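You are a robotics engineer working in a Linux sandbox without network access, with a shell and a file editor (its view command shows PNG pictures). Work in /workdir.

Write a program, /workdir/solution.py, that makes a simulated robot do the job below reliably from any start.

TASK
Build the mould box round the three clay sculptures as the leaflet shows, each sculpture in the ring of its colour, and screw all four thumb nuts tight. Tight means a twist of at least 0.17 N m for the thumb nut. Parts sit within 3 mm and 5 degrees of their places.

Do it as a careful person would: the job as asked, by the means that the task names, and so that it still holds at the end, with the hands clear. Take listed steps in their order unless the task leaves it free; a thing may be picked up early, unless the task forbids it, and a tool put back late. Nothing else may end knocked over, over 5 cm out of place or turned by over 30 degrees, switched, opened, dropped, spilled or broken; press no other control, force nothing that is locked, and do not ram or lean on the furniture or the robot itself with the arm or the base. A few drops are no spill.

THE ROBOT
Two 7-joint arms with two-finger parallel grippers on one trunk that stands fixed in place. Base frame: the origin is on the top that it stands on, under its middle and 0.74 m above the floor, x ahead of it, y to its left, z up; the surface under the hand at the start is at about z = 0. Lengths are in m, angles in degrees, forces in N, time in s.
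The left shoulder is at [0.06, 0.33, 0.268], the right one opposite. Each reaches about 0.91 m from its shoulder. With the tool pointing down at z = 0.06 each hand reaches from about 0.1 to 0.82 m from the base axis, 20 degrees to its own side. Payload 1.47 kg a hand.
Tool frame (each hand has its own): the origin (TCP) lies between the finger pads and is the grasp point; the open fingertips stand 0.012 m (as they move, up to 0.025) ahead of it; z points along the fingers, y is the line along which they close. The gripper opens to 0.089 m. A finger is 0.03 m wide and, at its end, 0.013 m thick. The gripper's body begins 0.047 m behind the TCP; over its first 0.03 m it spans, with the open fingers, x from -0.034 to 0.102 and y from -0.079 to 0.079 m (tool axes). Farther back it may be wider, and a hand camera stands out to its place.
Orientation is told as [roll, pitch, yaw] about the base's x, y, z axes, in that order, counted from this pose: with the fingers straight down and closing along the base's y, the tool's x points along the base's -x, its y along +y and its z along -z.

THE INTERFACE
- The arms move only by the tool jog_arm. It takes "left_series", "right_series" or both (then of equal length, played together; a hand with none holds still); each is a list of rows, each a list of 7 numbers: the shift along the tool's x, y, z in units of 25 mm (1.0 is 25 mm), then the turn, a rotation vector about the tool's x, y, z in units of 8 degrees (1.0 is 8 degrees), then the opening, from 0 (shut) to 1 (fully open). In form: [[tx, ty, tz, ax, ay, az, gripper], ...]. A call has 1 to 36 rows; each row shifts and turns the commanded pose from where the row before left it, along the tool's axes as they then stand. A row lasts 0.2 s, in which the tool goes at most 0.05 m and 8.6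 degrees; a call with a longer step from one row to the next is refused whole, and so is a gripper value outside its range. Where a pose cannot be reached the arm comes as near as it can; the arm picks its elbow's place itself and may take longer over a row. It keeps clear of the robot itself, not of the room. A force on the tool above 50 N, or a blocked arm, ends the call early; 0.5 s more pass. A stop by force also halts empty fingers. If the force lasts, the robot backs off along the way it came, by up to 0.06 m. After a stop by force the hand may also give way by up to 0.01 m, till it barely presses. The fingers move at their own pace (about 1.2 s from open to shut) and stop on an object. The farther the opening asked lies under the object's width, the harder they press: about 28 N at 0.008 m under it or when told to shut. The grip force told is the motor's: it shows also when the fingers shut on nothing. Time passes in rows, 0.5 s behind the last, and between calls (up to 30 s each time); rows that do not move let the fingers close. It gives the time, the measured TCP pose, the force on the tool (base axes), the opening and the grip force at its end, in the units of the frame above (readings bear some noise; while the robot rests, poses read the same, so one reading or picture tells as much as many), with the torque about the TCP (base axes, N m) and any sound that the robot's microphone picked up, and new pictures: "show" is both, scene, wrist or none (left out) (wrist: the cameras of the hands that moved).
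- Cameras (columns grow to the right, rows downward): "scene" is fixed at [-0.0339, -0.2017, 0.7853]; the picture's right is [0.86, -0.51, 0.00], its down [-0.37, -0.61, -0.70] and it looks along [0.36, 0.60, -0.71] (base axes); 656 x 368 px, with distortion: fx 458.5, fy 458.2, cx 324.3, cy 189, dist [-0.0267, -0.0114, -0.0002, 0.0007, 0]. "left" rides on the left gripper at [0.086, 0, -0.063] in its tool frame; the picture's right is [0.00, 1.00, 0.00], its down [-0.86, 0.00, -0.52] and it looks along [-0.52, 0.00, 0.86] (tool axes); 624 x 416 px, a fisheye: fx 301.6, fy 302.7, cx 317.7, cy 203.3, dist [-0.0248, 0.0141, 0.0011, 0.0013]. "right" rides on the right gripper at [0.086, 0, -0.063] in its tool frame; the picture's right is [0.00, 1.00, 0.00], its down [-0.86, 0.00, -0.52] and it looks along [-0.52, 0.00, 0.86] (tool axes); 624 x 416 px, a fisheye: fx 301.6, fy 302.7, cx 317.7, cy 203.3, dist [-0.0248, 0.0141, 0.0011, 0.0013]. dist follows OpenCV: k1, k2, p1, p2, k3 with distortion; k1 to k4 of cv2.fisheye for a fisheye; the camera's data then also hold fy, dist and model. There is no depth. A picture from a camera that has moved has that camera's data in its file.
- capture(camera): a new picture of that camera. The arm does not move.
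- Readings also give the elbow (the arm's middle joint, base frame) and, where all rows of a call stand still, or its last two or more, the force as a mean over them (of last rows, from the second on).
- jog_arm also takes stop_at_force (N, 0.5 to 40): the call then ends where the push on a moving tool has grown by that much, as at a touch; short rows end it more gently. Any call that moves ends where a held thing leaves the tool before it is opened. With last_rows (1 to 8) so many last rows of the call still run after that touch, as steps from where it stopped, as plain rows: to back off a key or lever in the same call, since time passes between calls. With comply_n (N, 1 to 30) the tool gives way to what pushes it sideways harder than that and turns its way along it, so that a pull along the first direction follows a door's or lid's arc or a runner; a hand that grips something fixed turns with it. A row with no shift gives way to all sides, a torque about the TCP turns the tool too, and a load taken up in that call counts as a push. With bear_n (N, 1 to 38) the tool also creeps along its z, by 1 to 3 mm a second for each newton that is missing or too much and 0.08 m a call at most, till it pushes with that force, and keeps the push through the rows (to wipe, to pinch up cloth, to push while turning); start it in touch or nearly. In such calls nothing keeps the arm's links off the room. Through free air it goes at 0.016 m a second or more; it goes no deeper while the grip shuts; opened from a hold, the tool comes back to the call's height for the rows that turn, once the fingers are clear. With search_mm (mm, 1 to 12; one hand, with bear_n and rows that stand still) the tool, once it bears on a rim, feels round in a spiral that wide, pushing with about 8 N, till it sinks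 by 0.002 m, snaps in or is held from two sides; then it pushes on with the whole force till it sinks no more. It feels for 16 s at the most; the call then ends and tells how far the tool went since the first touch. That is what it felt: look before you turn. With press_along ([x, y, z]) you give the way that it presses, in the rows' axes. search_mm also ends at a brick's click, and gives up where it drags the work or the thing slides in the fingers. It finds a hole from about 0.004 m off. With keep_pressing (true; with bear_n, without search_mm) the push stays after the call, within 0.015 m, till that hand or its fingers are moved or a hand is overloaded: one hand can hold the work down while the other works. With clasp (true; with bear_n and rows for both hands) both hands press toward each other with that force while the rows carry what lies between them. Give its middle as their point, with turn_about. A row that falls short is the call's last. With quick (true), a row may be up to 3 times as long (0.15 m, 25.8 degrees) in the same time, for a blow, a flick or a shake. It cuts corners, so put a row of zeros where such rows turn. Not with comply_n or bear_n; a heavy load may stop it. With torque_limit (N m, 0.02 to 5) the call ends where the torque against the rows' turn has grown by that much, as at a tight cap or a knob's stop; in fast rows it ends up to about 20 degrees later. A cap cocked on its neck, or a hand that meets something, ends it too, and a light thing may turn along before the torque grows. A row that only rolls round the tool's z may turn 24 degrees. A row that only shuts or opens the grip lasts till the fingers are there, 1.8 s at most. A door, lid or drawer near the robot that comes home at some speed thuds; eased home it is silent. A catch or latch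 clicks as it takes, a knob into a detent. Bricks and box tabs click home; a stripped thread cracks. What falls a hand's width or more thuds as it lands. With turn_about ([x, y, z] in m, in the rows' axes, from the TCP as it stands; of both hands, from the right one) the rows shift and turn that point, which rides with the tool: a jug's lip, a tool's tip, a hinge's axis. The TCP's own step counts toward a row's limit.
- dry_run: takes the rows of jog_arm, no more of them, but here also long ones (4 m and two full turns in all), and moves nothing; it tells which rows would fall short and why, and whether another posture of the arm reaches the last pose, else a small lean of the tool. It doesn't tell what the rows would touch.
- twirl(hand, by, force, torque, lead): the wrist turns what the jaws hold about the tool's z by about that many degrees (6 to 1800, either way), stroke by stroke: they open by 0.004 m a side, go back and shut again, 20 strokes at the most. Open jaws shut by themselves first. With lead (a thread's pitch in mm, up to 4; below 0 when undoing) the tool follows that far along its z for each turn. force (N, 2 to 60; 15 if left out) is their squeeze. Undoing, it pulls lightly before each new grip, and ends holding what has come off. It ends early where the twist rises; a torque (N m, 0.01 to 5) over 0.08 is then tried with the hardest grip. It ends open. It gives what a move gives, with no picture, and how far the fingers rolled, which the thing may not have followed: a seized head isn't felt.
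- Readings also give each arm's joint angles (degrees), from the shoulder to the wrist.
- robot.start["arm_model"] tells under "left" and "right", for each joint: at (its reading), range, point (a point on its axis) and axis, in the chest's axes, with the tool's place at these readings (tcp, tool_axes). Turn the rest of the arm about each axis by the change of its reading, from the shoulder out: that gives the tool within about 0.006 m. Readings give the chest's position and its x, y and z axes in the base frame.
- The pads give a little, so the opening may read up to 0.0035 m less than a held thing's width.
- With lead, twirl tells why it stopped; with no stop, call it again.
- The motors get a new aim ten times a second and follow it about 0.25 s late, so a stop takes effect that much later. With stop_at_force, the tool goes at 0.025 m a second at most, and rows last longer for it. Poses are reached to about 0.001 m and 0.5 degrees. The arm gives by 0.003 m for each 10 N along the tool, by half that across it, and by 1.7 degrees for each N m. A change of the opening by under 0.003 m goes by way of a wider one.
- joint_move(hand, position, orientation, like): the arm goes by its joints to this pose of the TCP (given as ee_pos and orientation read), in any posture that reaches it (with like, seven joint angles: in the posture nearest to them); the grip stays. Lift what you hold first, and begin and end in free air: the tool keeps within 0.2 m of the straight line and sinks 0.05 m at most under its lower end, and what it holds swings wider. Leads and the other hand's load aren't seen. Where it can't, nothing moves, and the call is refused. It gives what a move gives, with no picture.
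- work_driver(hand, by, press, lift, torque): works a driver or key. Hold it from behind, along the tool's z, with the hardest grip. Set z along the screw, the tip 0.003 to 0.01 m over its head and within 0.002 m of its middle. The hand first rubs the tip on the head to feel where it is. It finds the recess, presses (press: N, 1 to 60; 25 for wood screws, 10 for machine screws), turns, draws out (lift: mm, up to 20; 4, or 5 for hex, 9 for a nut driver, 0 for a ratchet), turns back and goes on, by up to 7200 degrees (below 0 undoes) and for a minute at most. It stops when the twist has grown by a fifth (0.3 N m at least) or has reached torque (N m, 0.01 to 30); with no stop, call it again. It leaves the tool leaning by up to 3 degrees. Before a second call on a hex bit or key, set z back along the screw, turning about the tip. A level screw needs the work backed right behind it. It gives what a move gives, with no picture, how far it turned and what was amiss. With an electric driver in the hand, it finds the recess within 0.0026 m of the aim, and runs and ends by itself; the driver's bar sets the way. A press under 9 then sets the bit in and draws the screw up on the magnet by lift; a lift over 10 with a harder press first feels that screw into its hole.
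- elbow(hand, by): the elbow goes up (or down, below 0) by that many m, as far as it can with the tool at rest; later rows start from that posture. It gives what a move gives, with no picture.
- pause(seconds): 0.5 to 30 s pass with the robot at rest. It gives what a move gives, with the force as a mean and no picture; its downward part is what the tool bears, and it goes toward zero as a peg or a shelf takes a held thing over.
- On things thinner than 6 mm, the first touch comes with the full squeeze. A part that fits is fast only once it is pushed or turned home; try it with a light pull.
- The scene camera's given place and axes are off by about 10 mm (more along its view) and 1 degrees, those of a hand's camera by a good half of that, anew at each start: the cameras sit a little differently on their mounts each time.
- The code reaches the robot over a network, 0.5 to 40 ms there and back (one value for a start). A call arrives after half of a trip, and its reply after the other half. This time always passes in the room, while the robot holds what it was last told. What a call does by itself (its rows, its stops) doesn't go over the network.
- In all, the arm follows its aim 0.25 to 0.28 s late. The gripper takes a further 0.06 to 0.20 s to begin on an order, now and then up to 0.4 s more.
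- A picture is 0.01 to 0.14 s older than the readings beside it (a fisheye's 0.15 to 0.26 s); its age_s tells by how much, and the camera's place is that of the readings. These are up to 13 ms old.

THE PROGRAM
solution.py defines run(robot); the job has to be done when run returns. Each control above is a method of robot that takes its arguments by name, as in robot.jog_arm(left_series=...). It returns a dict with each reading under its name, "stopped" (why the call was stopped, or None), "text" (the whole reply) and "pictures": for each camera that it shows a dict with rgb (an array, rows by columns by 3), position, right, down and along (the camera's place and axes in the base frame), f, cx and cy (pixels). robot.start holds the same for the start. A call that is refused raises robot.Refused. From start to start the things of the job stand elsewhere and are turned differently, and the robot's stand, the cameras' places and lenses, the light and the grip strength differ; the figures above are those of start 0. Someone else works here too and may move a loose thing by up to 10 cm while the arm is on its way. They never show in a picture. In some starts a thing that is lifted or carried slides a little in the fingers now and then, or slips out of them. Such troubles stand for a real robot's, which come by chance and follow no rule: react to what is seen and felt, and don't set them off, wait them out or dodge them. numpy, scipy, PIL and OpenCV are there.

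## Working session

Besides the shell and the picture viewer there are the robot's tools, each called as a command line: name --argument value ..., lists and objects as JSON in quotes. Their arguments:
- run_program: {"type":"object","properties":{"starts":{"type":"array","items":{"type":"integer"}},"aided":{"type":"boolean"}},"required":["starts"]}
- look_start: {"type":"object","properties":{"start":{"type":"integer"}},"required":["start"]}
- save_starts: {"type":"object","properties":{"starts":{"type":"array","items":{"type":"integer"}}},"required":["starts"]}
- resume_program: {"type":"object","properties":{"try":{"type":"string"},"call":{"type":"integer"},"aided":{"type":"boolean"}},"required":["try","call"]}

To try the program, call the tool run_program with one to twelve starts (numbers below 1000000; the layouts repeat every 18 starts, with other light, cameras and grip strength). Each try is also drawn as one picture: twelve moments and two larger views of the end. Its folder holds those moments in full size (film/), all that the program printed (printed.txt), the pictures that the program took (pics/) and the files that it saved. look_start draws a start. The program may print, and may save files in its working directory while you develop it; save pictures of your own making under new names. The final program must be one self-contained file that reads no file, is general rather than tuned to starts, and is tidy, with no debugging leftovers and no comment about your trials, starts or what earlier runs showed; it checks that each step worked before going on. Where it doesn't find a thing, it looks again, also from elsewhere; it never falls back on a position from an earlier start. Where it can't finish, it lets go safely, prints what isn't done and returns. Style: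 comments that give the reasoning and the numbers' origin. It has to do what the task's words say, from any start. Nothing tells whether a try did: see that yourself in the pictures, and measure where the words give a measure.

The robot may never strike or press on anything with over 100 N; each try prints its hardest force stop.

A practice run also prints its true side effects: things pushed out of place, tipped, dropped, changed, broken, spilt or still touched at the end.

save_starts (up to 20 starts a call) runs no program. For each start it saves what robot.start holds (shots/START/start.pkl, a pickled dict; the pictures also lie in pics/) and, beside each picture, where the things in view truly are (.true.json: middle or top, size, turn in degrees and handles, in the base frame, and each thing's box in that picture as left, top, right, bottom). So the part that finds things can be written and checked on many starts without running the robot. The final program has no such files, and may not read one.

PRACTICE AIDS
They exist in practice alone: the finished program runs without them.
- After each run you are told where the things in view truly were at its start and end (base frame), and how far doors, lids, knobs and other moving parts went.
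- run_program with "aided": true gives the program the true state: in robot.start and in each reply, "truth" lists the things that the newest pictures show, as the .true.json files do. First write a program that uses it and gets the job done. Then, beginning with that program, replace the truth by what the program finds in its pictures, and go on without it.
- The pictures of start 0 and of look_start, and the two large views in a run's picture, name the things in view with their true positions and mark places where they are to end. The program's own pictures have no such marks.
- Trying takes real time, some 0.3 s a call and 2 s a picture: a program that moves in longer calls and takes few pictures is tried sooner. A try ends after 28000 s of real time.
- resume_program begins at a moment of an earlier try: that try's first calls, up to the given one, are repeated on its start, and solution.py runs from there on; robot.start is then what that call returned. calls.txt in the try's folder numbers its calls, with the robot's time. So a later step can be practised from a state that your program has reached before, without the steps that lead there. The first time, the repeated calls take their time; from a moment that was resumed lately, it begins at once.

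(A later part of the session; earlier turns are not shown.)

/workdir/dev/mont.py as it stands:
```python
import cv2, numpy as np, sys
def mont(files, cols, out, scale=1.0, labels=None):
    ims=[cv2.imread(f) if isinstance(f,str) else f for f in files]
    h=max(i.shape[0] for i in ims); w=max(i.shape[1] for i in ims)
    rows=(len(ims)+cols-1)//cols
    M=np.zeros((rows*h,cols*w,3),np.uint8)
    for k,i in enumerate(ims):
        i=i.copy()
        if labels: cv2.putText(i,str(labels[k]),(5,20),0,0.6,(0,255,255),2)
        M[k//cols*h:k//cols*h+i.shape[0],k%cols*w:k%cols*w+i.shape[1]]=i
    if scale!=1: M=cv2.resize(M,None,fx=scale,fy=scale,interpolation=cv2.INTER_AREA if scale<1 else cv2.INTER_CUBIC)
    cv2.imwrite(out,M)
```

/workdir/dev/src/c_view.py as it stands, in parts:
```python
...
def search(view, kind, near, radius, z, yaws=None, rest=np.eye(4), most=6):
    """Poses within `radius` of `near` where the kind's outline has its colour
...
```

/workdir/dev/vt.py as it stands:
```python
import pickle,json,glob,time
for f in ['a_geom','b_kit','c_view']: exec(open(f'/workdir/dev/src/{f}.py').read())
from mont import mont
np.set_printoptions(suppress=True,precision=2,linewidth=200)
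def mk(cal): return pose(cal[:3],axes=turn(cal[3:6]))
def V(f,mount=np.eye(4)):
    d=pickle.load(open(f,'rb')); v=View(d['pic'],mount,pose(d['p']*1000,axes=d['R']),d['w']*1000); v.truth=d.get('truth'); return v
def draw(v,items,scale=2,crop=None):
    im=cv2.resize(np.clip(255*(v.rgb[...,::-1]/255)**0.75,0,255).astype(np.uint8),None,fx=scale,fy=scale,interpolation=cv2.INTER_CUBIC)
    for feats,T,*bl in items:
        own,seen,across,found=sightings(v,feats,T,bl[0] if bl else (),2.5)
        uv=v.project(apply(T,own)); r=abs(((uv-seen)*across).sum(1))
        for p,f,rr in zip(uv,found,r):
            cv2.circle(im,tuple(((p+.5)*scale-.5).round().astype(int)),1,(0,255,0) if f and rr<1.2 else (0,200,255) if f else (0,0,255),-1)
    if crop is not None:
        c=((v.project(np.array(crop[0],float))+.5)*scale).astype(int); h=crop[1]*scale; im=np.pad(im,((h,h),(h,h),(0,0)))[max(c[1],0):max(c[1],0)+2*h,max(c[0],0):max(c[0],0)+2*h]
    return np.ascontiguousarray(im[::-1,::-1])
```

```bash
cd /workdir; stat -c '%y %n' runs/010_start*/film.png runs/010_start*/log.txt runs/010_start*/over.pkl; grep -B14 "^LOST" runs/010_start4/log.txt | cut -c1-220 | head -64; echo; sed -n '/CARRY thumb nut/,/RESULT/p' runs/010_start4/log.txt | cut -c1-420 | head -32
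```

```text
1970-01-01 00:00:00.000000000 +0000 runs/010_start12/film.png
1970-01-01 00:00:00.000000000 +0000 runs/010_start14/film.png
1970-01-01 00:00:00.000000000 +0000 runs/010_start4/film.png
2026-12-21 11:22:02.903623480 +0000 runs/010_start12/log.txt
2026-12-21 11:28:34.894719280 +0000 runs/010_start14/log.txt
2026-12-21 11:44:20.978775518 +0000 runs/010_start4/log.txt
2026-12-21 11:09:05.602649774 +0000 runs/010_start12/over.pkl
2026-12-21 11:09:03.570649653 +0000 runs/010_start14/over.pkl
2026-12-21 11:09:04.438649705 +0000 runs/010_start4/over.pkl
  #3 capture left
  #4 12s jog_a L9 p[200.  721.5 330.9] o[   0.1   -0.3 -110.1] F[-0.4  0.7 -0.5] T[ 0.02 -0.06  0.01] w88.9 g0.1  
CARRY clay acorn [ 529.74   81.63   30.82 -192.63] [ 405.34   74.24   30.82 -179.24] 130.75598167360204
  #5 16s jog_a R23 p[173.5 180.6 181.6] o[   0.    -0.2 -111.5] F[-0.3  0.   0.3] T[ 0.    0.02 -0.01] w43.0 g0.1  {'right hand out of reach, approached as far as the arm can': 'row 19 (row 19: the arm would meet the oth
  #6 capture right
  #7 20s jog_a R6 stop_a=6 p[172.6 177.7 129.9] o[   0.    -0.2 -111.6] F[ 0.6 -0.5 -0.2] T[ 0.02 -0.02 -0.04] w43.0 g0.1  
  #8 21s jog_a R3 p[169.9 178.9 123.7] o[   0.    -0.2 -111.6] F[ 0.4 -0.8  0.3] T[-0.01 -0.01  0.01] w43.0 g0.1  {'right hand out of reach, approached as far as the arm can': 'row 1 (row 1: the arm would meet the other 
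  #9 22s jog_a R3 p[169.9 178.9 123.7] o[   0.    -0.1 -111.6] F[ 0.3  0.  -0.6] T[-0.04 -0.01  0.01] w43.0 g0.0  {'right hand out of reach, approached as far as the arm can': 'row 1 (row 1: the arm would meet the other 
  #10 22s jog_a R3 p[169.9 178.9 123.7] o[   0.    -0.1 -111.6] F[ 0.9 -0.1  0.3] T[-0.04  0.02  0.  ] w43.0 g0.2  {'right hand out of reach, approached as far as the arm can': 'row 1 (row 1: the arm would meet the other
  #11 24s jog_a R1 p[169.9 178.9 123.7] o[   0.    -0.1 -111.6] F[-0.1  0.1  0.1] T[ 0.    0.01 -0.03] w0.1 g22.9  
  #12 32s jog_a R36 p[225.6 157.4 290.8] o[   0.    -0.1 -111.6] F[ 0.   0.  -0.5] T[0.02 0.01 0.  ] w0.1 g23.0  
  #13 36s jog_a R20 p[252.  144.  376.5] o[   0.    -0.1 -111.6] F[-0.4 -0.2 -0.4] T[-0.02  0.01 -0.03] w0.1 g23.0  
  #14 38s jog_a R9 p[318.8  -1.3 456.4] o[   0.    -0.1 -106.1] F[ 0.1 -0.3 -0.1] T[ 0.01  0.   -0.02] w0.1 g22.7  
  #15 capture right
LOST clay acorn
--
  #38 74s jog_a R29 p[432.4 -90.2 555.4] o[   0.1   -0.2 -109.6] F[-0.1 -0.4 -1.1] T[-0.02 -0.01  0.01] w67.5 g0.0  {'right hand out of reach, approached as far as the arm can': 'row 1 (row 1: the arm is stretched; short
  #39 capture right
  #40 77s jog_a R6 stop_a=6 p[432.  -90.4 505. ] o[   0.    -0.2 -109.5] F[-0.6 -0.1 -0.5] T[-0.02  0.04 -0.02] w67.5 g0.0  
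  #41 81s jog_a R14 p[350.3 320.7 134.5] o[   0.4   -0.4 -109.6] F[-0.2 -0.6  0.4] T[ 0.05  0.01 -0.01] w67.5 g0.0  {'right hand out of reach, approached as far as the arm can': 'row 13 (row 13: the arm is stretched; sho
  #42 82s jog_a R5 p[327.5 335.4 121.3] o[   0.     0.1 -109.5] F[-0.2  0.4  0.5] T[-0.02 -0.02 -0.03] w67.5 g0.1  {'right hand out of reach, approached as far as the arm can': 'row 1 (row 1: the arm is stretched; short 
  #43 82s jog_a R5 p[307.8 345.  110.9] o[   0.3    0.1 -109.7] F[-0.5  0.2 -0.3] T[-0.01 -0.03 -0.02] w67.5 g0.0  {'right hand out of reach, approached as far as the arm can': 'row 1 (row 1: the arm is stretched; short 
  #44 84s jog_a R1 p[308.5 344.7 110.4] o[   0.3    0.1 -109.7] F[ 0.1  0.  -0.1] T[ 0.    0.   -0.02] w0.2 g22.0  
  #45 92s jog_a R36 p[376.5 222.5 222.2] o[   0.3    0.1 -109.7] F[-0.3  0.1  0.9] T[0.01 0.02 0.03] w0.2 g22.0  
  #46 100s jog_a R36 p[442.6  99.  336. ] o[   0.3    0.1 -109.7] F[-0.4 -0.6 -0.9] T[-0.01  0.02 -0.02] w0.2 g21.7  
  #47 107s jog_a R36 p[510.2 -22.7 445.5] o[   0.3    0.1 -109.7] F[0.  0.6 0.5] T[ 0.01 -0.01  0.  ] w0.2 g22.0  
  #48 110s jog_a R36 p[526.6 -57.2 475.8] o[   0.3    0.1 -109.7] F[-0.2 -0.2  0. ] T[-0.03 -0.01  0.02] w0.2 g21.7  {'right hand out of reach, approached as far as the arm can': 'row 10 (row 10: the arm is stretched; sh
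  #49 111s jog_a R26 p[526.9 -62.  477.8] o[   0.3    0.1 -109.7] F[0.4 0.4 0.2] T[ 0.   -0.01  0.02] w0.2 g21.9  {'right hand out of reach, approached as far as the arm can': 'row 2 (row 2: the arm is stretched; short b
  #50 112s jog_a R14 p[526.5 -62.2 477.6] o[   0.3    0.1 -109.7] F[-0.6 -0.5  0.4] T[-0.02  0.01  0.01] w0.2 g21.6  {'right hand out of reach, approached as far as the arm can': 'row 1 (row 1: the arm is stretched; shor
  #51 capture right
LOST clay cottage
--
  #102 205s jog_a L1 p[365.8 367.4  90.9] o[  0.    0.  -93.4] F[0.2 0.2 0.2] T[-0.03  0.02 -0.01] w36.7 g0.0  
  #103 206s jog_a L4 p[364.6 369.9 180.4] o[  0.    0.  -93.4] F[-0.7 -0.2  0.7] T[0.05 0.01 0.02] w36.7 g0.2  
  #104 capture left
RESULT corner post [-0.62  0.12  0.  ] 0 0.0
CARRY corner post [418.04 -29.98  84.96 -58.02] [ 368.29   31.47   90.96 -214.47] 20
  #105 208s jog_a L10 p[422.  122.9 139.2] o[ -0.1   0.  -88.2] F[ 0.3 -0.3 -0.8] T[-0.01  0.02  0.  ] w36.7 g0.1  
  #106 capture left
  #107 211s jog_a L6 stop_a=6 p[422.1 121.2  87.6] o[ -0.1   0.  -88.2] F[ 0.4 -0.4 -0.4] T[0.   0.   0.05] w36.7 g0.1  
  #108 212s jog_a L2 p[421.1 120.7  85. ] o[ -0.1   0.  -88.2] F[-0.2  0.   0. ] T[ 0.03 -0.02  0.  ] w36.7 g0.1  
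  #109 213s jog_a L2 p[422.3 121.2  84. ] o[ -0.1   0.  -88.2] F[-0.1  0.3  0.4] T[0.   0.01 0.03] w36.7 g0.0  
  #110 214s jog_a L1 p[422.2 121.2  83.9] o[ -0.1   0.  -88.2] F[0.  0.1 0.2] T[ 0.01 -0.01  0.02] w22.2 g27.5  
  #111 217s jog_a L8 p[421.  120.1 111.6] o[ -0.1   0.  -88.2] F[-0.1 -0.2 -0.6] T[-0.01  0.    0.02] w22.2 g27.6  
  #112 220s jog_a L19 p[393.7 493.  223.7] o[  -0.1    0.1 -175.5] F[ 0.4 -2.   0.4] T[0.07 0.02 0.01] w0.2 g21.6 STOP stopped in row 16 (left hand): the held thing left the tool {'heard': 'thud'}
  #113 capture left
LOST corner post

CARRY thumb nut [ 297.32   -9.66   34.92 -168.34] [ 296.66    5.68  128.92 -192.68] 20
  #210 411s jog_a L14 p[355.3 278.1  83.4] o[   0.     0.  -177.9] F[ 0.5  0.4 -0.4] T[-0.02 -0.01  0.  ] w38.4 g0.1  
  #211 capture left
  #212 414s jog_a L6 stop_a=6 p[353.9 279.1  36.2] o[   0.     0.  -177.9] F[-0.2  0.1 -0.1] T[-0.01  0.   -0.02] w38.4 g0.1  
  #213 415s jog_a L2 p[353.4 280.   35. ] o[   0.     0.  -177.9] F[0.9 0.2 0.2] T[-0.01  0.01  0.  ] w38.4 g0.0  
  #214 416s jog_a L1 p[353.5 279.9  35.2] o[   0.     0.  -177.9] F[0.  0.1 0.4] T[-0.02  0.   -0.02] w24.8 g27.9  
  #215 418s jog_a L8 p[353.3 280.2  61.2] o[   0.     0.  -177.9] F[ 0.2 -0.  -0.4] T[0.   0.   0.01] w24.8 g27.7  
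  #216 421s jog_a L9 p[356.  358.2 155.4] o[  0.   -0.1 173.3] F[ 0.2  0.2 -0.5] T[-0.01  0.03  0.02] w24.8 g28.3  
  #217 capture left
  #218 422s jog_a L4 p[355.6 359.2 144.4] o[  0.   -0.1 173.3] F[ 0.  -0.2 -0.8] T[ 0.01 -0.03  0.05] w24.8 g27.8  
  #219 423s jog_a L7 stop_a=6 p[355.8 358.6 133.7] o[  0.   -0.1 173.3] F[0.2 0.1 1.3] T[-0.01 -0.01  0.  ] w24.8 g27.8 STOP stopped in row 5 (left hand): force 
DEPTH thumb nut [ 0.22 -0.47  4.5 ] 0
  #220 487s twirl hand=left by=1800 force=20 torque=0.25 lead=1.0 p[355.  358.5 130.9] o[  0.7   0.3 -17.2] F[-0.   0.1  0.1] T[-0.01 -0.02  0.01] w37.6 g0.1  {'fingers rolled': 1090.0, 'strokes': 7}
    ['chest axes: [[1.0, 0.0, 0.0], [0.0, 1.0, 0.0], [0.0, 0.0, 1.0]]', 'fingers rolled: 1090.0', 'strokes: 7']
  #221 549s twirl hand=left by=1800 force=20 torque=0.25 lead=1.0 p[355.5 358.6 127.5] o[  0.3   0.  -17.5] F[-0. -0.  0.] T[ 0.01  0.03 -0.02] w37.6 g0.0  {'fingers rolled': 900.0, 'strokes': 6}
    ['chest axes: [[1.0, 0.0, 0.0], [0.0, 1.0, 0.0], [0.0, 0.0, 1.0]]', 'fingers rolled: 900.0', 'strokes: 6']
  #222 583s twirl hand=left by=1800 force=20 torque=0.25 lead=1.0 p[354.9 358.6 127.3] o[ -0.2  -0.8 116.8] F[ 0.  -0.1  0.2] T[0.   0.01 0.01] w37.9 g0.0 STOP the twist at the wrist rose to the torque asked for {'fingers rolled': 184.0, 'strokes': 4}
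    ['fingers rolled: 184.0', 'strokes: 4', 'stopped: the twist at the wrist rose to the torque asked for']
  #223 584s jog_a L1 p[354.9 358.6 127.3] o[ -0.2  -0.8 116.8] F[-0.1  0.   0.1] T[0.01 0.01 0.  ] w37.9 g0.0  
  #224 585s jog_a L4 p[354.7 358.5 178.9] o[ -0.2  -0.8 116.8] F[-0.1  0.3  0.3] T[0.03 0.02 0.01] w37.9 g0.1  
  #225 capture left
RESULT thumb nut [ 0.26 -0.08 -0.  ] 0 -37.0
CARRY thumb nut [ 313.84  -19.91   34.92 -188.09] [ 363.71   30.24  128.92 -187.24] 20
  #226 588s jog_a L9 p[353.6 224.3  88.7] o[  0.1  -0.1 151.7] F[ 0.4 -0.1 -0.4] T[ 0.   -0.03  0.02] w37.9 g0.1  
  #227 capture left
  #228 590s jog_a L6 stop_a=6 p[355.2 222.6  36. ] o[  0.1   0.  151.7] F[-1.  -0.1 -0.1] T[-0.04  0.   -0.01] w37.9 g0.0  
  #229 592s jog_a L1 p[355.1 222.7  35.9] o[  0.1   0.  152.2] F[ 0.  -0.1 -0. ] T[0.   0.02 0.  ] w24.8 g28.3  
  #230 594s jog_a L7 p[354.6 222.9  60.5] o[  0.1   0.  152.2] F[-0.2 -0.1 -0.1] T[-0.01 -0.04 -0.02] w24.8 g28.1  
  #231 597s jog_a L15 p[376.3 514.  155.3] o[   0.3   -0.1 -156.9] F[-0.2  0.1 -0.9] T[ 0.   -0.03  0.02] w24.8 g28.6  
  #232 capture left
  #233 599s jog_a L4 p[375. 513. 145.] o[   0.3   -0.1 -156.9] F[-0.1  0.3  0.1] T[0.02 0.   0.02] w24.8 g28.0  
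  #234 600s jog_a L2 p[374.8 514.4 145.1] o[   0.3   -0.1 -156.9] F[-0.1 -0.3 -0.7] T[0.   0.   0.03] w24.8 g27.6  
```

```bash
cd /workdir; f(){ sed -E "s/T\[[^]]*\]//; s/jog_a //" | cut -c1-$1; }; awk '/CARRY corner post \[ 402/,/CARRY long wall \[ 397/' runs/010_start12/log.txt | grep -v truth | f 230 | head -75
```

```text
CARRY corner post [ 402.52  -24.22   84.96 -245.78] [308.45   2.26  90.96 -99.26] 20
  #87 174s L14 p[426.4 165.3 135.9] o[ 0.1 -0.2 90. ] F[ 0.1 -0.1 -0.3]  w36.4 g0.1  
  #88 capture left
  #89 177s L6 stop_a=6 p[426.6 164.9  84.8] o[ 0.1 -0.3 90. ] F[0.8 0.7 0.4]  w36.4 g0.0  
  #90 178s L1 p[426.6 165.   84.9] o[-0.3  0.1 90. ] F[ 0.1 -0.1  0.1]  w22.1 g27.7  
  #91 180s L7 p[426.7 166.  109.4] o[-0.3  0.1 90. ] F[-0.1 -0.6 -0.4]  w22.1 g27.5  
  #92 182s L28 p[425.5 163.8 213.1] o[-0.2  0.  90.2] F[-0.8 -0.1  0.1]  w22.1 g28.0  {'left hand out of reach, approached as far as the arm can': 'row 3 (row 3: the arm would meet the other arm; short by 0.013 m and 0.0 degrees)'
  #93 capture left
INHAND corner post [ 0.23  0.06 -0.2 ] 0 -0.19982546698622627 
  #94 184s L4 p[426.7 165.4 200.4] o[-0.1  0.  90.2] F[ 0.2  0.  -0.4]  w22.1 g27.8  
  #95 184s L5 p[426.5 164.3 200.1] o[-0.1  0.  90.1] F[ 0.  -0.2 -0.5]  w22.1 g27.9  {'left hand out of reach, approached as far as the arm can': 'row 1 (row 1: the arm would meet the other arm; short by 0.037 m and 0.0 degrees)'}
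  #96 185s L5 p[426.5 164.4 200.2] o[-0.1  0.  90.2] F[ 0.4 -0.9 -0.2]  w22.1 g28.2  {'left hand out of reach, approached as far as the arm can': 'row 1 (row 1: the arm would meet the other arm; short by 0.037 m and 0.0 degrees)'}
  #97 186s L5 p[426.5 164.4 200.1] o[-0.1  0.  90.2] F[-0.7  0.4 -1.1]  w22.1 g28.1  {'left hand out of reach, approached as far as the arm can': 'row 1 (row 1: the arm would meet the other arm; short by 0.037 m and 0.0 degrees)'}
  #98 191s L25 stop_a=6 p[428.7 163.7 110.3] o[-0.1  0.  90.2] F[ 0.1 -0.3 -0.4]  w22.1 g28.1  
  #99 196s L3 bear_n=8 search=4 p[429.4 164.5  85. ] o[ 1.1  0.  90.2] F[-1.4  0.6  4.2]  w22.1 g27.8 STOP stopped in row 3 (left hand): it sank and bears again, or is held from two sides {'the left tool went since the first touch
  #100 197s L3 stop_a=6 p[429.5 164.4  87.9] o[ 1.1  0.  90.2] F[ 0.  -0.1 -0.5]  w22.1 g27.8  
DEPTH corner post [  61.  -177.8   -3. ] 1
  #101 198s L1 p[429.5 164.4  87.9] o[ 1.1  0.  90.2] F[-0.1  0.2 -0.1]  w36.4 g0.1  
  #102 200s L5 p[430.7 165.5 182.7] o[ 1.1  0.  90.2] F[-0.7  0.1  0.7]  w36.4 g0.0  
  #103 capture left
RESULT corner post [  -0.1  -103.89   -0.  ] 0 -90.0
CARRY corner post [426.49 -30.6   84.96 -59.4 ] [ 367.36   27.04   90.96 -214.04] 20
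  #104 203s L25 p[429.3 153.5 178.1] o[  0.8  -0.5 131. ] F[ 0.   0.2 -0.2]  w36.4 g0.1  {'left hand out of reach, approached as far as the arm can': 'row 6 (row 6: the arm would meet the other arm; short by 0.003 m and 8.0 degree
  #105 capture left
  #106 206s L6 stop_a=6 p[428.7 153.2 127.3] o[  0.8  -0.5 130.9] F[ 0.   0.2 -0.3]  w36.4 g0.1  
  #107 207s L3 p[410.5 178.6 103. ] o[  0.3   0.4 131. ] F[ 1.3  1.  19.2]  w44.4 g17.1  
  #108 208s L3 p[362.4 211.1  79.4] o[  0.6  -0.6 131. ] F[-2.   2.6  1.7]  w34.6 g0.1 STOP stopped in row 3 (left hand): the held thing left the tool 
  #109 209s L4 p[415.4 133.4  82.5] o[  0.6  -0.6 131. ] F[-0.9 -0.9 -1.2]  w35.8 g0.1  
  #110 211s L1 p[415.4 133.6  82.5] o[  0.6  -0.6 131. ] F[0.2 0.1 0. ]  w0.0 g22.1  
  #111 215s L19 p[427.5 112.9 109.4] o[  0.   -0.2 -90.2] F[-0.9  0.2  0.2]  w0.0 g22.8  
  #112 216s L36 p[427.3 112.8 152.3] o[  0.1  -0.3 -90.3] F[-0.5  0.1 -0.2]  w0.0 g22.5  {'left hand out of reach, approached as far as the arm can': 'row 2 (row 2: the arm would meet the other arm; short by 0.032 m and 0.0 degree
  #113 capture left
LOST corner post
  #114 capture scene
  #115 218s L1 p[427.4 112.7 152.2] o[  0.   -0.2 -89.8] F[-0.1 -0.  -0.1]  w59.6 g0.1  
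CARRY short wall [ 313.43   80.25   89.61 -146.25] [ 325.57   32.16   98.61 -219.16] 20
  #116 220s L35 p[506.3 129.5 146.9] o[ -0.1  -0.3 -33.5] F[-0.6  0.8  0.3]  w23.6 g0.1  {'left hand out of reach, approached as far as the arm can': 'row 8 (row 8: joint 1, 7 at its end (1 is at the shoulder); short by 0.011 m an
  #117 capture left
  #118 222s L6 stop_a=6 p[505.6 130.4 125.8] o[ -0.6  -0.3 -33.5] F[-0.1 -0.2 -0.2]  w23.6 g0.1  {'left hand out of reach, approached as far as the arm can': 'row 3 (row 3: joint 1, 7 at its end (1 is at the shoulder); short by 0.
  #119 224s L13 p[232.  230.2 109.1] o[ -0.6  -0.3 -33.5] F[-0.3 -0.7  0. ]  w23.6 g0.0  {'left hand out of reach, approached as far as the arm can': "row 7 (row 7: the arm would meet the robot's body; short by 0.01 m and 0.0 degr
  #120 225s L9 p[230.6 229.9 109.3] o[ -0.6  -0.3 -33.5] F[0.7 0.3 0. ]  w23.6 g0.0  {'left hand out of reach, approached as far as the arm can': "row 1 (row 1: the arm would meet the robot's body; short by 0.041 m and 0.0 degrees
  #121 226s L9 p[231.3 230.5 109.2] o[ -0.6  -0.3 -33.5] F[-0.5  0.   0.1]  w23.6 g0.1  {'left hand out of reach, approached as far as the arm can': "row 1 (row 1: the arm would meet the robot's body; short by 0.043 m and 0.0 degr
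  #122 228s L1 p[231.3 230.5 109.1] o[ -0.6  -0.3 -33.5] F[-0. -0.  0.]  w0.1 g22.8  
  #123 236s L36 p[383.4 133.8 124.9] o[ -0.6  -0.3 -33.5] F[-0.2 -0.2 -0.4]  w0.1 g22.5  
  #124 243s L36 p[534.9  36.5 140.6] o[ -0.5  -0.3 -33.5] F[-0.6  0.2 -0.7]  w0.1 g22.8  
  #125 251s L36 p[665.2 -46.1 153. ] o[ -0.7  -0.7 -33.7] F[ 0.1  0.  -0.3]  w0.1 g22.9  {'left hand out of reach, approached as far as the arm can': 'row 32 (row 32: the arm is stretched; short by 0.006 m and 0.0 degrees)'}
  #126 252s L36 p[665.  -46.3 154. ] o[ -0.7  -0.7 -33.7] F[-0.5 -0.2  0.2]  w0.1 g22.7  {'left hand out of reach, approached as far as the arm can': 'row 1 (row 1: the arm is stretched; short by 0.005 m and 0.0 degrees)'}
  #127 253s L36 p[664.9 -46.5 153.7] o[ -0.7  -0.7 -33.7] F[0.  0.5 0.4]  w0.1 g23.3  {'left hand out of reach, approached as far as the arm can': 'row 1 (row 1: the arm is stretched; short by 0.005 m and 0.0 degrees)'}
  #128 253s L36 p[664.9 -46.5 153.8] o[ -0.7  -0.7 -33.7] F[ 0.3 -0.3  0.1]  w0.1 g22.9  {'left hand out of reach, approached as far as the arm can': 'row 1 (row 1: the arm is stretched; short by 0.005 m and 0.0 degrees)'}
  #129 254s L22 p[664.9 -46.5 153.8] o[ -0.7  -0.7 -33.7] F[0.2 0.1 0.8]  w0.1 g22.8  {'left hand out of reach, approached as far as the arm can': 'row 1 (row 1: the arm is stretched; short by 0.005 m and 0.0 degrees)'}
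  #130 255s L18 p[664.8 -46.6 153.5] o[ -0.7  -0.7 -33.7] F[-0.1  0.5 -0.4]  w0.1 g23.1 STOP stopped in row 1 (left hand): the arm was blocked (arm near the other arm) {'left hand out of reach, approached as far as the arm can': '
  #131 capture left
LOST short wall
  #132 capture scene
  #133 256s L1 p[665.  -46.3 153.7] o[ -0.8  -0.7 -33.7] F[ 0.3  0.5 -0.1]  w59.3 g0.0  {'stops so far': 1}
CARRY short wall [ 338.39   74.38   89.61 -140.38] [ 257.26    4.12   98.61 -191.12] 20
  #134 259s L35 p[685.6  43.6 172.5] o[ -0.5  -0.7 -36.1] F[0.2 0.6 0.1]  w24.0 g0.0 STOP stopped in row 5 (left hand): the arm was blocked {'the left wrist leant on something, up to 59 N': '', 'hardest press of base, trunk or arm
  #135 capture left
  #136 274s L36 stop_a=6 p[451.6 311.7 136.1] o[ -0.5  -0.6 -49.1] F[ 0.7 -0.3 -0.3]  w24.0 g0.1  {'the left wrist leant on something, up to 14 N': '', 'hardest press of base, trunk or arm so far': '59 N', 'stops so far': 2}
  #137 285s L36 stop_a=6 p[291.  492.7 111.2] o[ -0.4  -0.2 -58. ] F[-0.3 -0.1 -0.1]  w24.0 g0.1 STOP stopped in row 26 (left hand): force {'hardest press of base, trunk or arm so far': '59 N', 'stops so far': 2}
BLOCKED
  #138 287s L5 p[150.5 654.5 142.2] o[  0.    0.1 -66.1] F[ 0.8 -0.3 -0.7]  w24.0 g0.2  {'hardest press of base, trunk or arm so far': '59 N', 'stops so far': 2}
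CARRY long wall [ 366.4    69.37   89.61 -135.37] [ 330.09   15.74   98.61 -112.74] 20
  #139 289s L5 p[189.3 672.1 141.4] o[  0.    0.2 -66.1] F[-0.1 -0.1 -0.2]  w24.0 g0.0  {'hardest press of base, trunk or arm so far': '59 N', 'stops so far': 2}
  #140 capture left
  #141 292s L6 stop_a=6 p[189.5 671.7  90.3] o[  0.    0.1 -66.1] F[-0.4 -0.2  0.3]  w24.0 g0.2  {'hardest press of base, trunk or arm so far': '59 N', 'stops so far': 2}
  #142 293s L2 p[189.  673.   89.3] o[  0.    0.1 -66.1] F[-0.2  1.   1.7]  w24.0 g0.0  {'hardest press of base, trunk or arm so far': '59 N', 'stops so far': 2}
  #143 294s L1 p[189.  672.9  89.2] o[  0.    0.1 -66.1] F[ 0.1 -0.2 -0.1]  w4.8 g26.7  {'hardest press of base, trunk or arm so far': '59 N', 'stops so far': 2}
  #144 296s L8 p[189.8 672.1 115. ] o[  0.    0.1 -66.1] F[ 0.   0.2 -0.5]  w4.8 g26.4  {'hardest press of base, trunk or arm so far': '59 N', 'stops so far': 2}
  #145 301s L15 p[376.9 417.7 193.4] o[  0.    0.  -97.1] F[ 0.  -0.1 -1.5]  w4.8 g26.2  {'hardest press of base, trunk or arm so far': '59 N', 'stops so far': 2}
  #146 capture left
INHAND long wall [ 0.07  0.36 -4.2 ] 0 -1.523085870758223e-07 SLID
  #147 304s L14 p[351.7 472.3 186.8] o[ -0.1   0.2 -90.2] F[-0.6  0.2 -0.9]  w4.8 g26.5  {'hardest press of base, trunk or arm so far': '59 N', 'stops so far': 2}
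  #148 305s L2 p[351.6 473.3 185.1] o[ -0.1   0.2 -90.2] F[ 0.1 -0.1 -0.5]  w4.8 g26.1  {'hardest press of base, trunk or arm so far': '59 N', 'stops so far': 2}
  #149 306s L2 p[351.6 473.3 185.2] o[ -0.1   0.2 -90.2] F[-0.6  0.3 -1.1]  w4.8 g26.9  {'hardest press of base, trunk or arm so far': '59 N', 'stops so far': 2}
```

```bash
cd /workdir; f(){ sed -E "s/T\[[^]]*\]//; s/jog_a //" | cut -c1-$1; }; awk '/CARRY thumb nut \[ 305/,/CARRY thumb nut \[ 345/' runs/010_start14/log.txt | grep -v truth | f 250 | tail -22;  awk '/CARRY corner post \[ 381/,/LOST/' runs/010_start14/log.txt | f 200 | tail -6; awk '/CARRY short wall \[ 422/,/RESULT/' runs/010_start14/log.txt | f 200 | tail -12; awk '/CARRY clay pumpkin \[ 292/,/BLOCKED/' runs/010_start14/log.txt | f 200
```

```text
    ['fingers rolled: 128.0', 'strokes: 3', 'stopped: the twist at the wrist rose to the torque asked for']
  #227 584s L1 p[383.1 357.3 130.2] o[-0.4 -1.  44.1] F[ 0.  -0.2  0. ]  w37.9 g0.1  {'stops so far': 1}
  #228 586s L4 p[384.  357.2 179.1] o[-0.4 -1.  44.1] F[-0.4  0.2  0.5]  w37.9 g0.0  {'stops so far': 1}
  #229 capture left
RESULT thumb nut [-0.15 -0.18  0.  ] 0 -22.0
CARRY thumb nut [ 321.06  -19.84   34.92 -189.16] [ 391.82   27.5   128.92 -186.5 ] 20
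  #230 589s L17 p[373.1 255.3 172.5] o[ -0.1   0.1 123.9] F[-0.8  0.3 -0.4]  w37.9 g0.1  {'left hand out of reach, approached as far as the arm can': 'row 10 (row 10: the arm would meet the other arm; short by 0.004 m and 3.0 degrees)', 'stops so far
  #231 capture left
  #232 590s L6 stop_a=6 p[373.  255.3 172.5] o[ -0.1   0.2 123.7] F[-0.4 -1.1  0.6]  w37.9 g0.0  {'left hand out of reach, approached as far as the arm can': 'row 1 (row 1: the arm would meet the other arm; short by 0.01 m and 0.0 degrees)', 'stops s
  #233 591s L4 p[373.  255.4 172.5] o[ -0.1   0.2 123.7] F[-0.3  0.4 -0.4]  w37.9 g0.1  {'left hand out of reach, approached as far as the arm can': 'row 1 (row 1: the arm would meet the other arm; short by 0.037 m and 0.0 degrees)', 'stops so far': 
  #234 592s L4 p[373.  255.4 172.5] o[ -0.1   0.2 123.7] F[ 0.2 -0.6 -0.5]  w37.9 g0.0  {'left hand out of reach, approached as far as the arm can': 'row 1 (row 1: the arm would meet the other arm; short by 0.038 m and 0.0 degrees)', 'stops so far': 
  #235 592s L4 p[373.  255.4 172.5] o[ -0.1   0.2 123.7] F[-0.3 -1.4  0.5]  w37.9 g0.1  {'left hand out of reach, approached as far as the arm can': 'row 1 (row 1: the arm would meet the other arm; short by 0.038 m and 0.0 degrees)', 'stops so far': 
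  #236 594s L1 p[373.1 255.4 172.5] o[ -0.1   0.2 123.7] F[0.1 0.1 0.1]  w0.0 g22.7  {'stops so far': 1}
  #237 602s L36 p[401.7 281.9 346.5] o[ -0.1   0.2 123.7] F[-0.3  0.  -1. ]  w0.0 g22.4  {'stops so far': 1}
  #238 609s L36 p[429.6 309.1 518.5] o[  0.    0.2 123.7] F[ 0.4 -0.4  0.3]  w0.0 g22.6  {'stops so far': 1}
  #239 611s L4 p[431.5 310.9 528. ] o[ -0.1   0.2 123.7] F[0.  0.1 0.2]  w0.0 g22.6  {'stops so far': 1}
  #240 612s L15 p[429.7 310.2 591.2] o[ -0.3   0.1 123.6] F[-0.1 -0.2 -0.3]  w0.0 g22.8  {'left hand out of reach, approached as far as the arm can': 'row 2 (row 2: the arm would meet the other arm; short by 0.009 m and 0.0 degrees)', 'stops so far':
  #241 capture left
LOST thumb nut
  #242 capture scene
  #243 614s L1 p[429.7 310.1 590.9] o[ -0.3   0.  123.6] F[0.  0.1 0. ]  w59.7 g0.0  {'stops so far': 1}
CARRY thumb nut [ 345.47  -28.71   34.92 -180.29] [ 314.36   38.84  128.92 -167.84] 20
  #84 157s L2 p[425.  221.1  84.3] o[ 0.1 -0.2 91. ] F[ 0.2  0.1 -0.7]  w36.5 g0.1  
  #85 159s L1 p[425.  221.1  84.3] o[ 0.1 -0.2 91. ] F[ 0.1 -0.  -0.4]  w22.0 g27.6  
  #86 161s L8 p[423.5 220.  109.9] o[ 0.1 -0.3 91. ] F[-0.4  0.5 -0.6]  w22.0 g28.0  
  #87 162s L17 p[424.  222.  109.5] o[ 0.2  0.2 91.3] F[ 0.5 -0.6 -1.2]  w22.0 g27.9 STOP stopped in row 1 (left hand): the arm was blocked (forearm on something outside) {'the left forearm leant on s
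  #88 capture left
LOST corner post
  #151 278s L4 p[332.5 366.5 199.5] o[  0.5   0.  171.8] F[ 1.  -0.4 -0.3]  w4.7 g26.2  {'stops so far': 1}
  #152 278s L2 p[333.4 365.8 185.1] o[  0.5   0.  171.8] F[ 1.3 -0.8  0.5]  w4.7 g26.5  {'stops so far': 1}
  #153 279s L2 p[332.8 366.5 182.3] o[  0.5   0.  171.8] F[0.1 0.2 0. ]  w4.7 g26.1  {'stops so far': 1}
  #154 280s L2 p[332.9 366.4 181. ] o[  0.5   0.  171.8] F[ 0.5  0.5 -0.8]  w4.7 g25.9  {'stops so far': 1}
  #155 285s L19 stop_a=6 p[332.5 366.5 114. ] o[  0.5   0.  171.8] F[-0.3 -0.2 -0.6]  w4.7 g26.2  {'stops so far': 1}
  #156 296s L3 bear_n=8 search=4 p[324.2 369.7  97.6] o[  0.4   0.  170.8] F[-1.4 -0.   6.3]  w4.7 g26.5  {'the left tool went since the first touch': [-0.0086, 0.0036, -0.0001], 'stops so far': 1}
  #157 297s L3 stop_a=6 p[324.4 369.9  97.7] o[  0.4   0.  170.9] F[-0.4  0.6  1.1]  w4.7 g25.5 STOP stopped in row 2 (left hand): force {'stops so far': 1}
DEPTH short wall [-8.56  3.88 -0.1 ] 1
  #158 298s L1 p[324.4 369.9  97.7] o[  0.4   0.  170.9] F[ 0.  -0.   0.2]  w24.0 g0.1  {'stops so far': 1}
  #159 300s L4 p[324.4 371.  179.9] o[  0.4   0.  170.8] F[-0.5  0.1  0.6]  w24.0 g0.0  {'stops so far': 1}
  #160 capture left
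RESULT short wall [-35.05 -18.2    0.  ] 90 -20.0
CARRY clay pumpkin [ 292.47  -67.91   30.49 -187.09] [ 278.16   20.84   44.49 -208.84] 11.180339887498999
  #40 73s L27 p[170.8  59.9  73.7] o[ -0.2  -0.1 105. ] F[ 0.5 -0.6 -0.8]  w44.6 g0.1  
  #41 capture left
  #42 76s L6 stop_a=6 p[170.2  59.9  32.2] o[ -0.2  -0.1 105. ] F[-0.9  0.8 -0.1]  w44.6 g0.0 STOP stopped in row 5 (left hand): force 
BLOCKED
```

```bash
cd /workdir/dev; ls ../runs/010_start4/*.pkl | xargs -n1 basename | tr '\n' ','; python3 - <<'EOF'
from vt import *
import re
d='../runs/010_start4/'
fs=sorted(glob.glob(d+'*.pkl'))
def g(p,k=0): return sorted([f for f in fs if re.search(p,f)],key=lambda f:int((re.findall(r'(\d+)\.pkl',f) or [0])[0]))[k]
sel=[g('pumpkinpre'),g(r'pumpkin\d'),g('postpre'),g(r'post\d',1),g('long wallpre'),g(r'short wall\d',0),g('framepre'),g(r'frame\d'),g('nutpre'),g(r'nut\d',1),g(r'funnel\d'),g(r'pin\d')]
mont([draw(V(f),[],1) for f in sel],3,'../v/a.png',0.95)
EOF
```

```text
clamp,frame200.pkl,clamp,framedone208.pkl,clamp,framepre.pkl,clay,acorn14.pkl,clay,acornpre.pkl,clay,cottage50.pkl,clay,cottagepre.pkl,clay,pumpkin27.pkl,clay,pumpkindone35.pkl,clay,pumpkinpre.pkl,corner,post112.pkl,corner,post61.pkl,corner,post77.pkl,corner,post97.pkl,corner,postdone103.pkl,corner,postdone69.pkl,corner,postdone87.pkl,corner,postpre.pkl,depth,pin301.pkl,depth,pindone307.pkl,depth,pinpre.pkl,long,wall156.pkl,long,wall183.pkl,long,walldone173.pkl,long,walldone192.pkl,long,wallpre.pkl,over.pkl,pouring,funnel285.pkl,pouring,funneldone292.pkl,pouring,funnelpre.pkl,short,wall124.pkl,short,wall139.pkl,short,walldone129.pkl,short,walldone147.pkl,short,wallpre.pkl,thumb,nut216.pkl,thumb,nut231.pkl,thumb,nut250.pkl,thumb,nut268.pkl,thumb,nutdone224.pkl,thumb,nutdone241.pkl,thumb,nutdone260.pkl,thumb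,nutdone277.pkl,thumb,nutpre.pkl,
```

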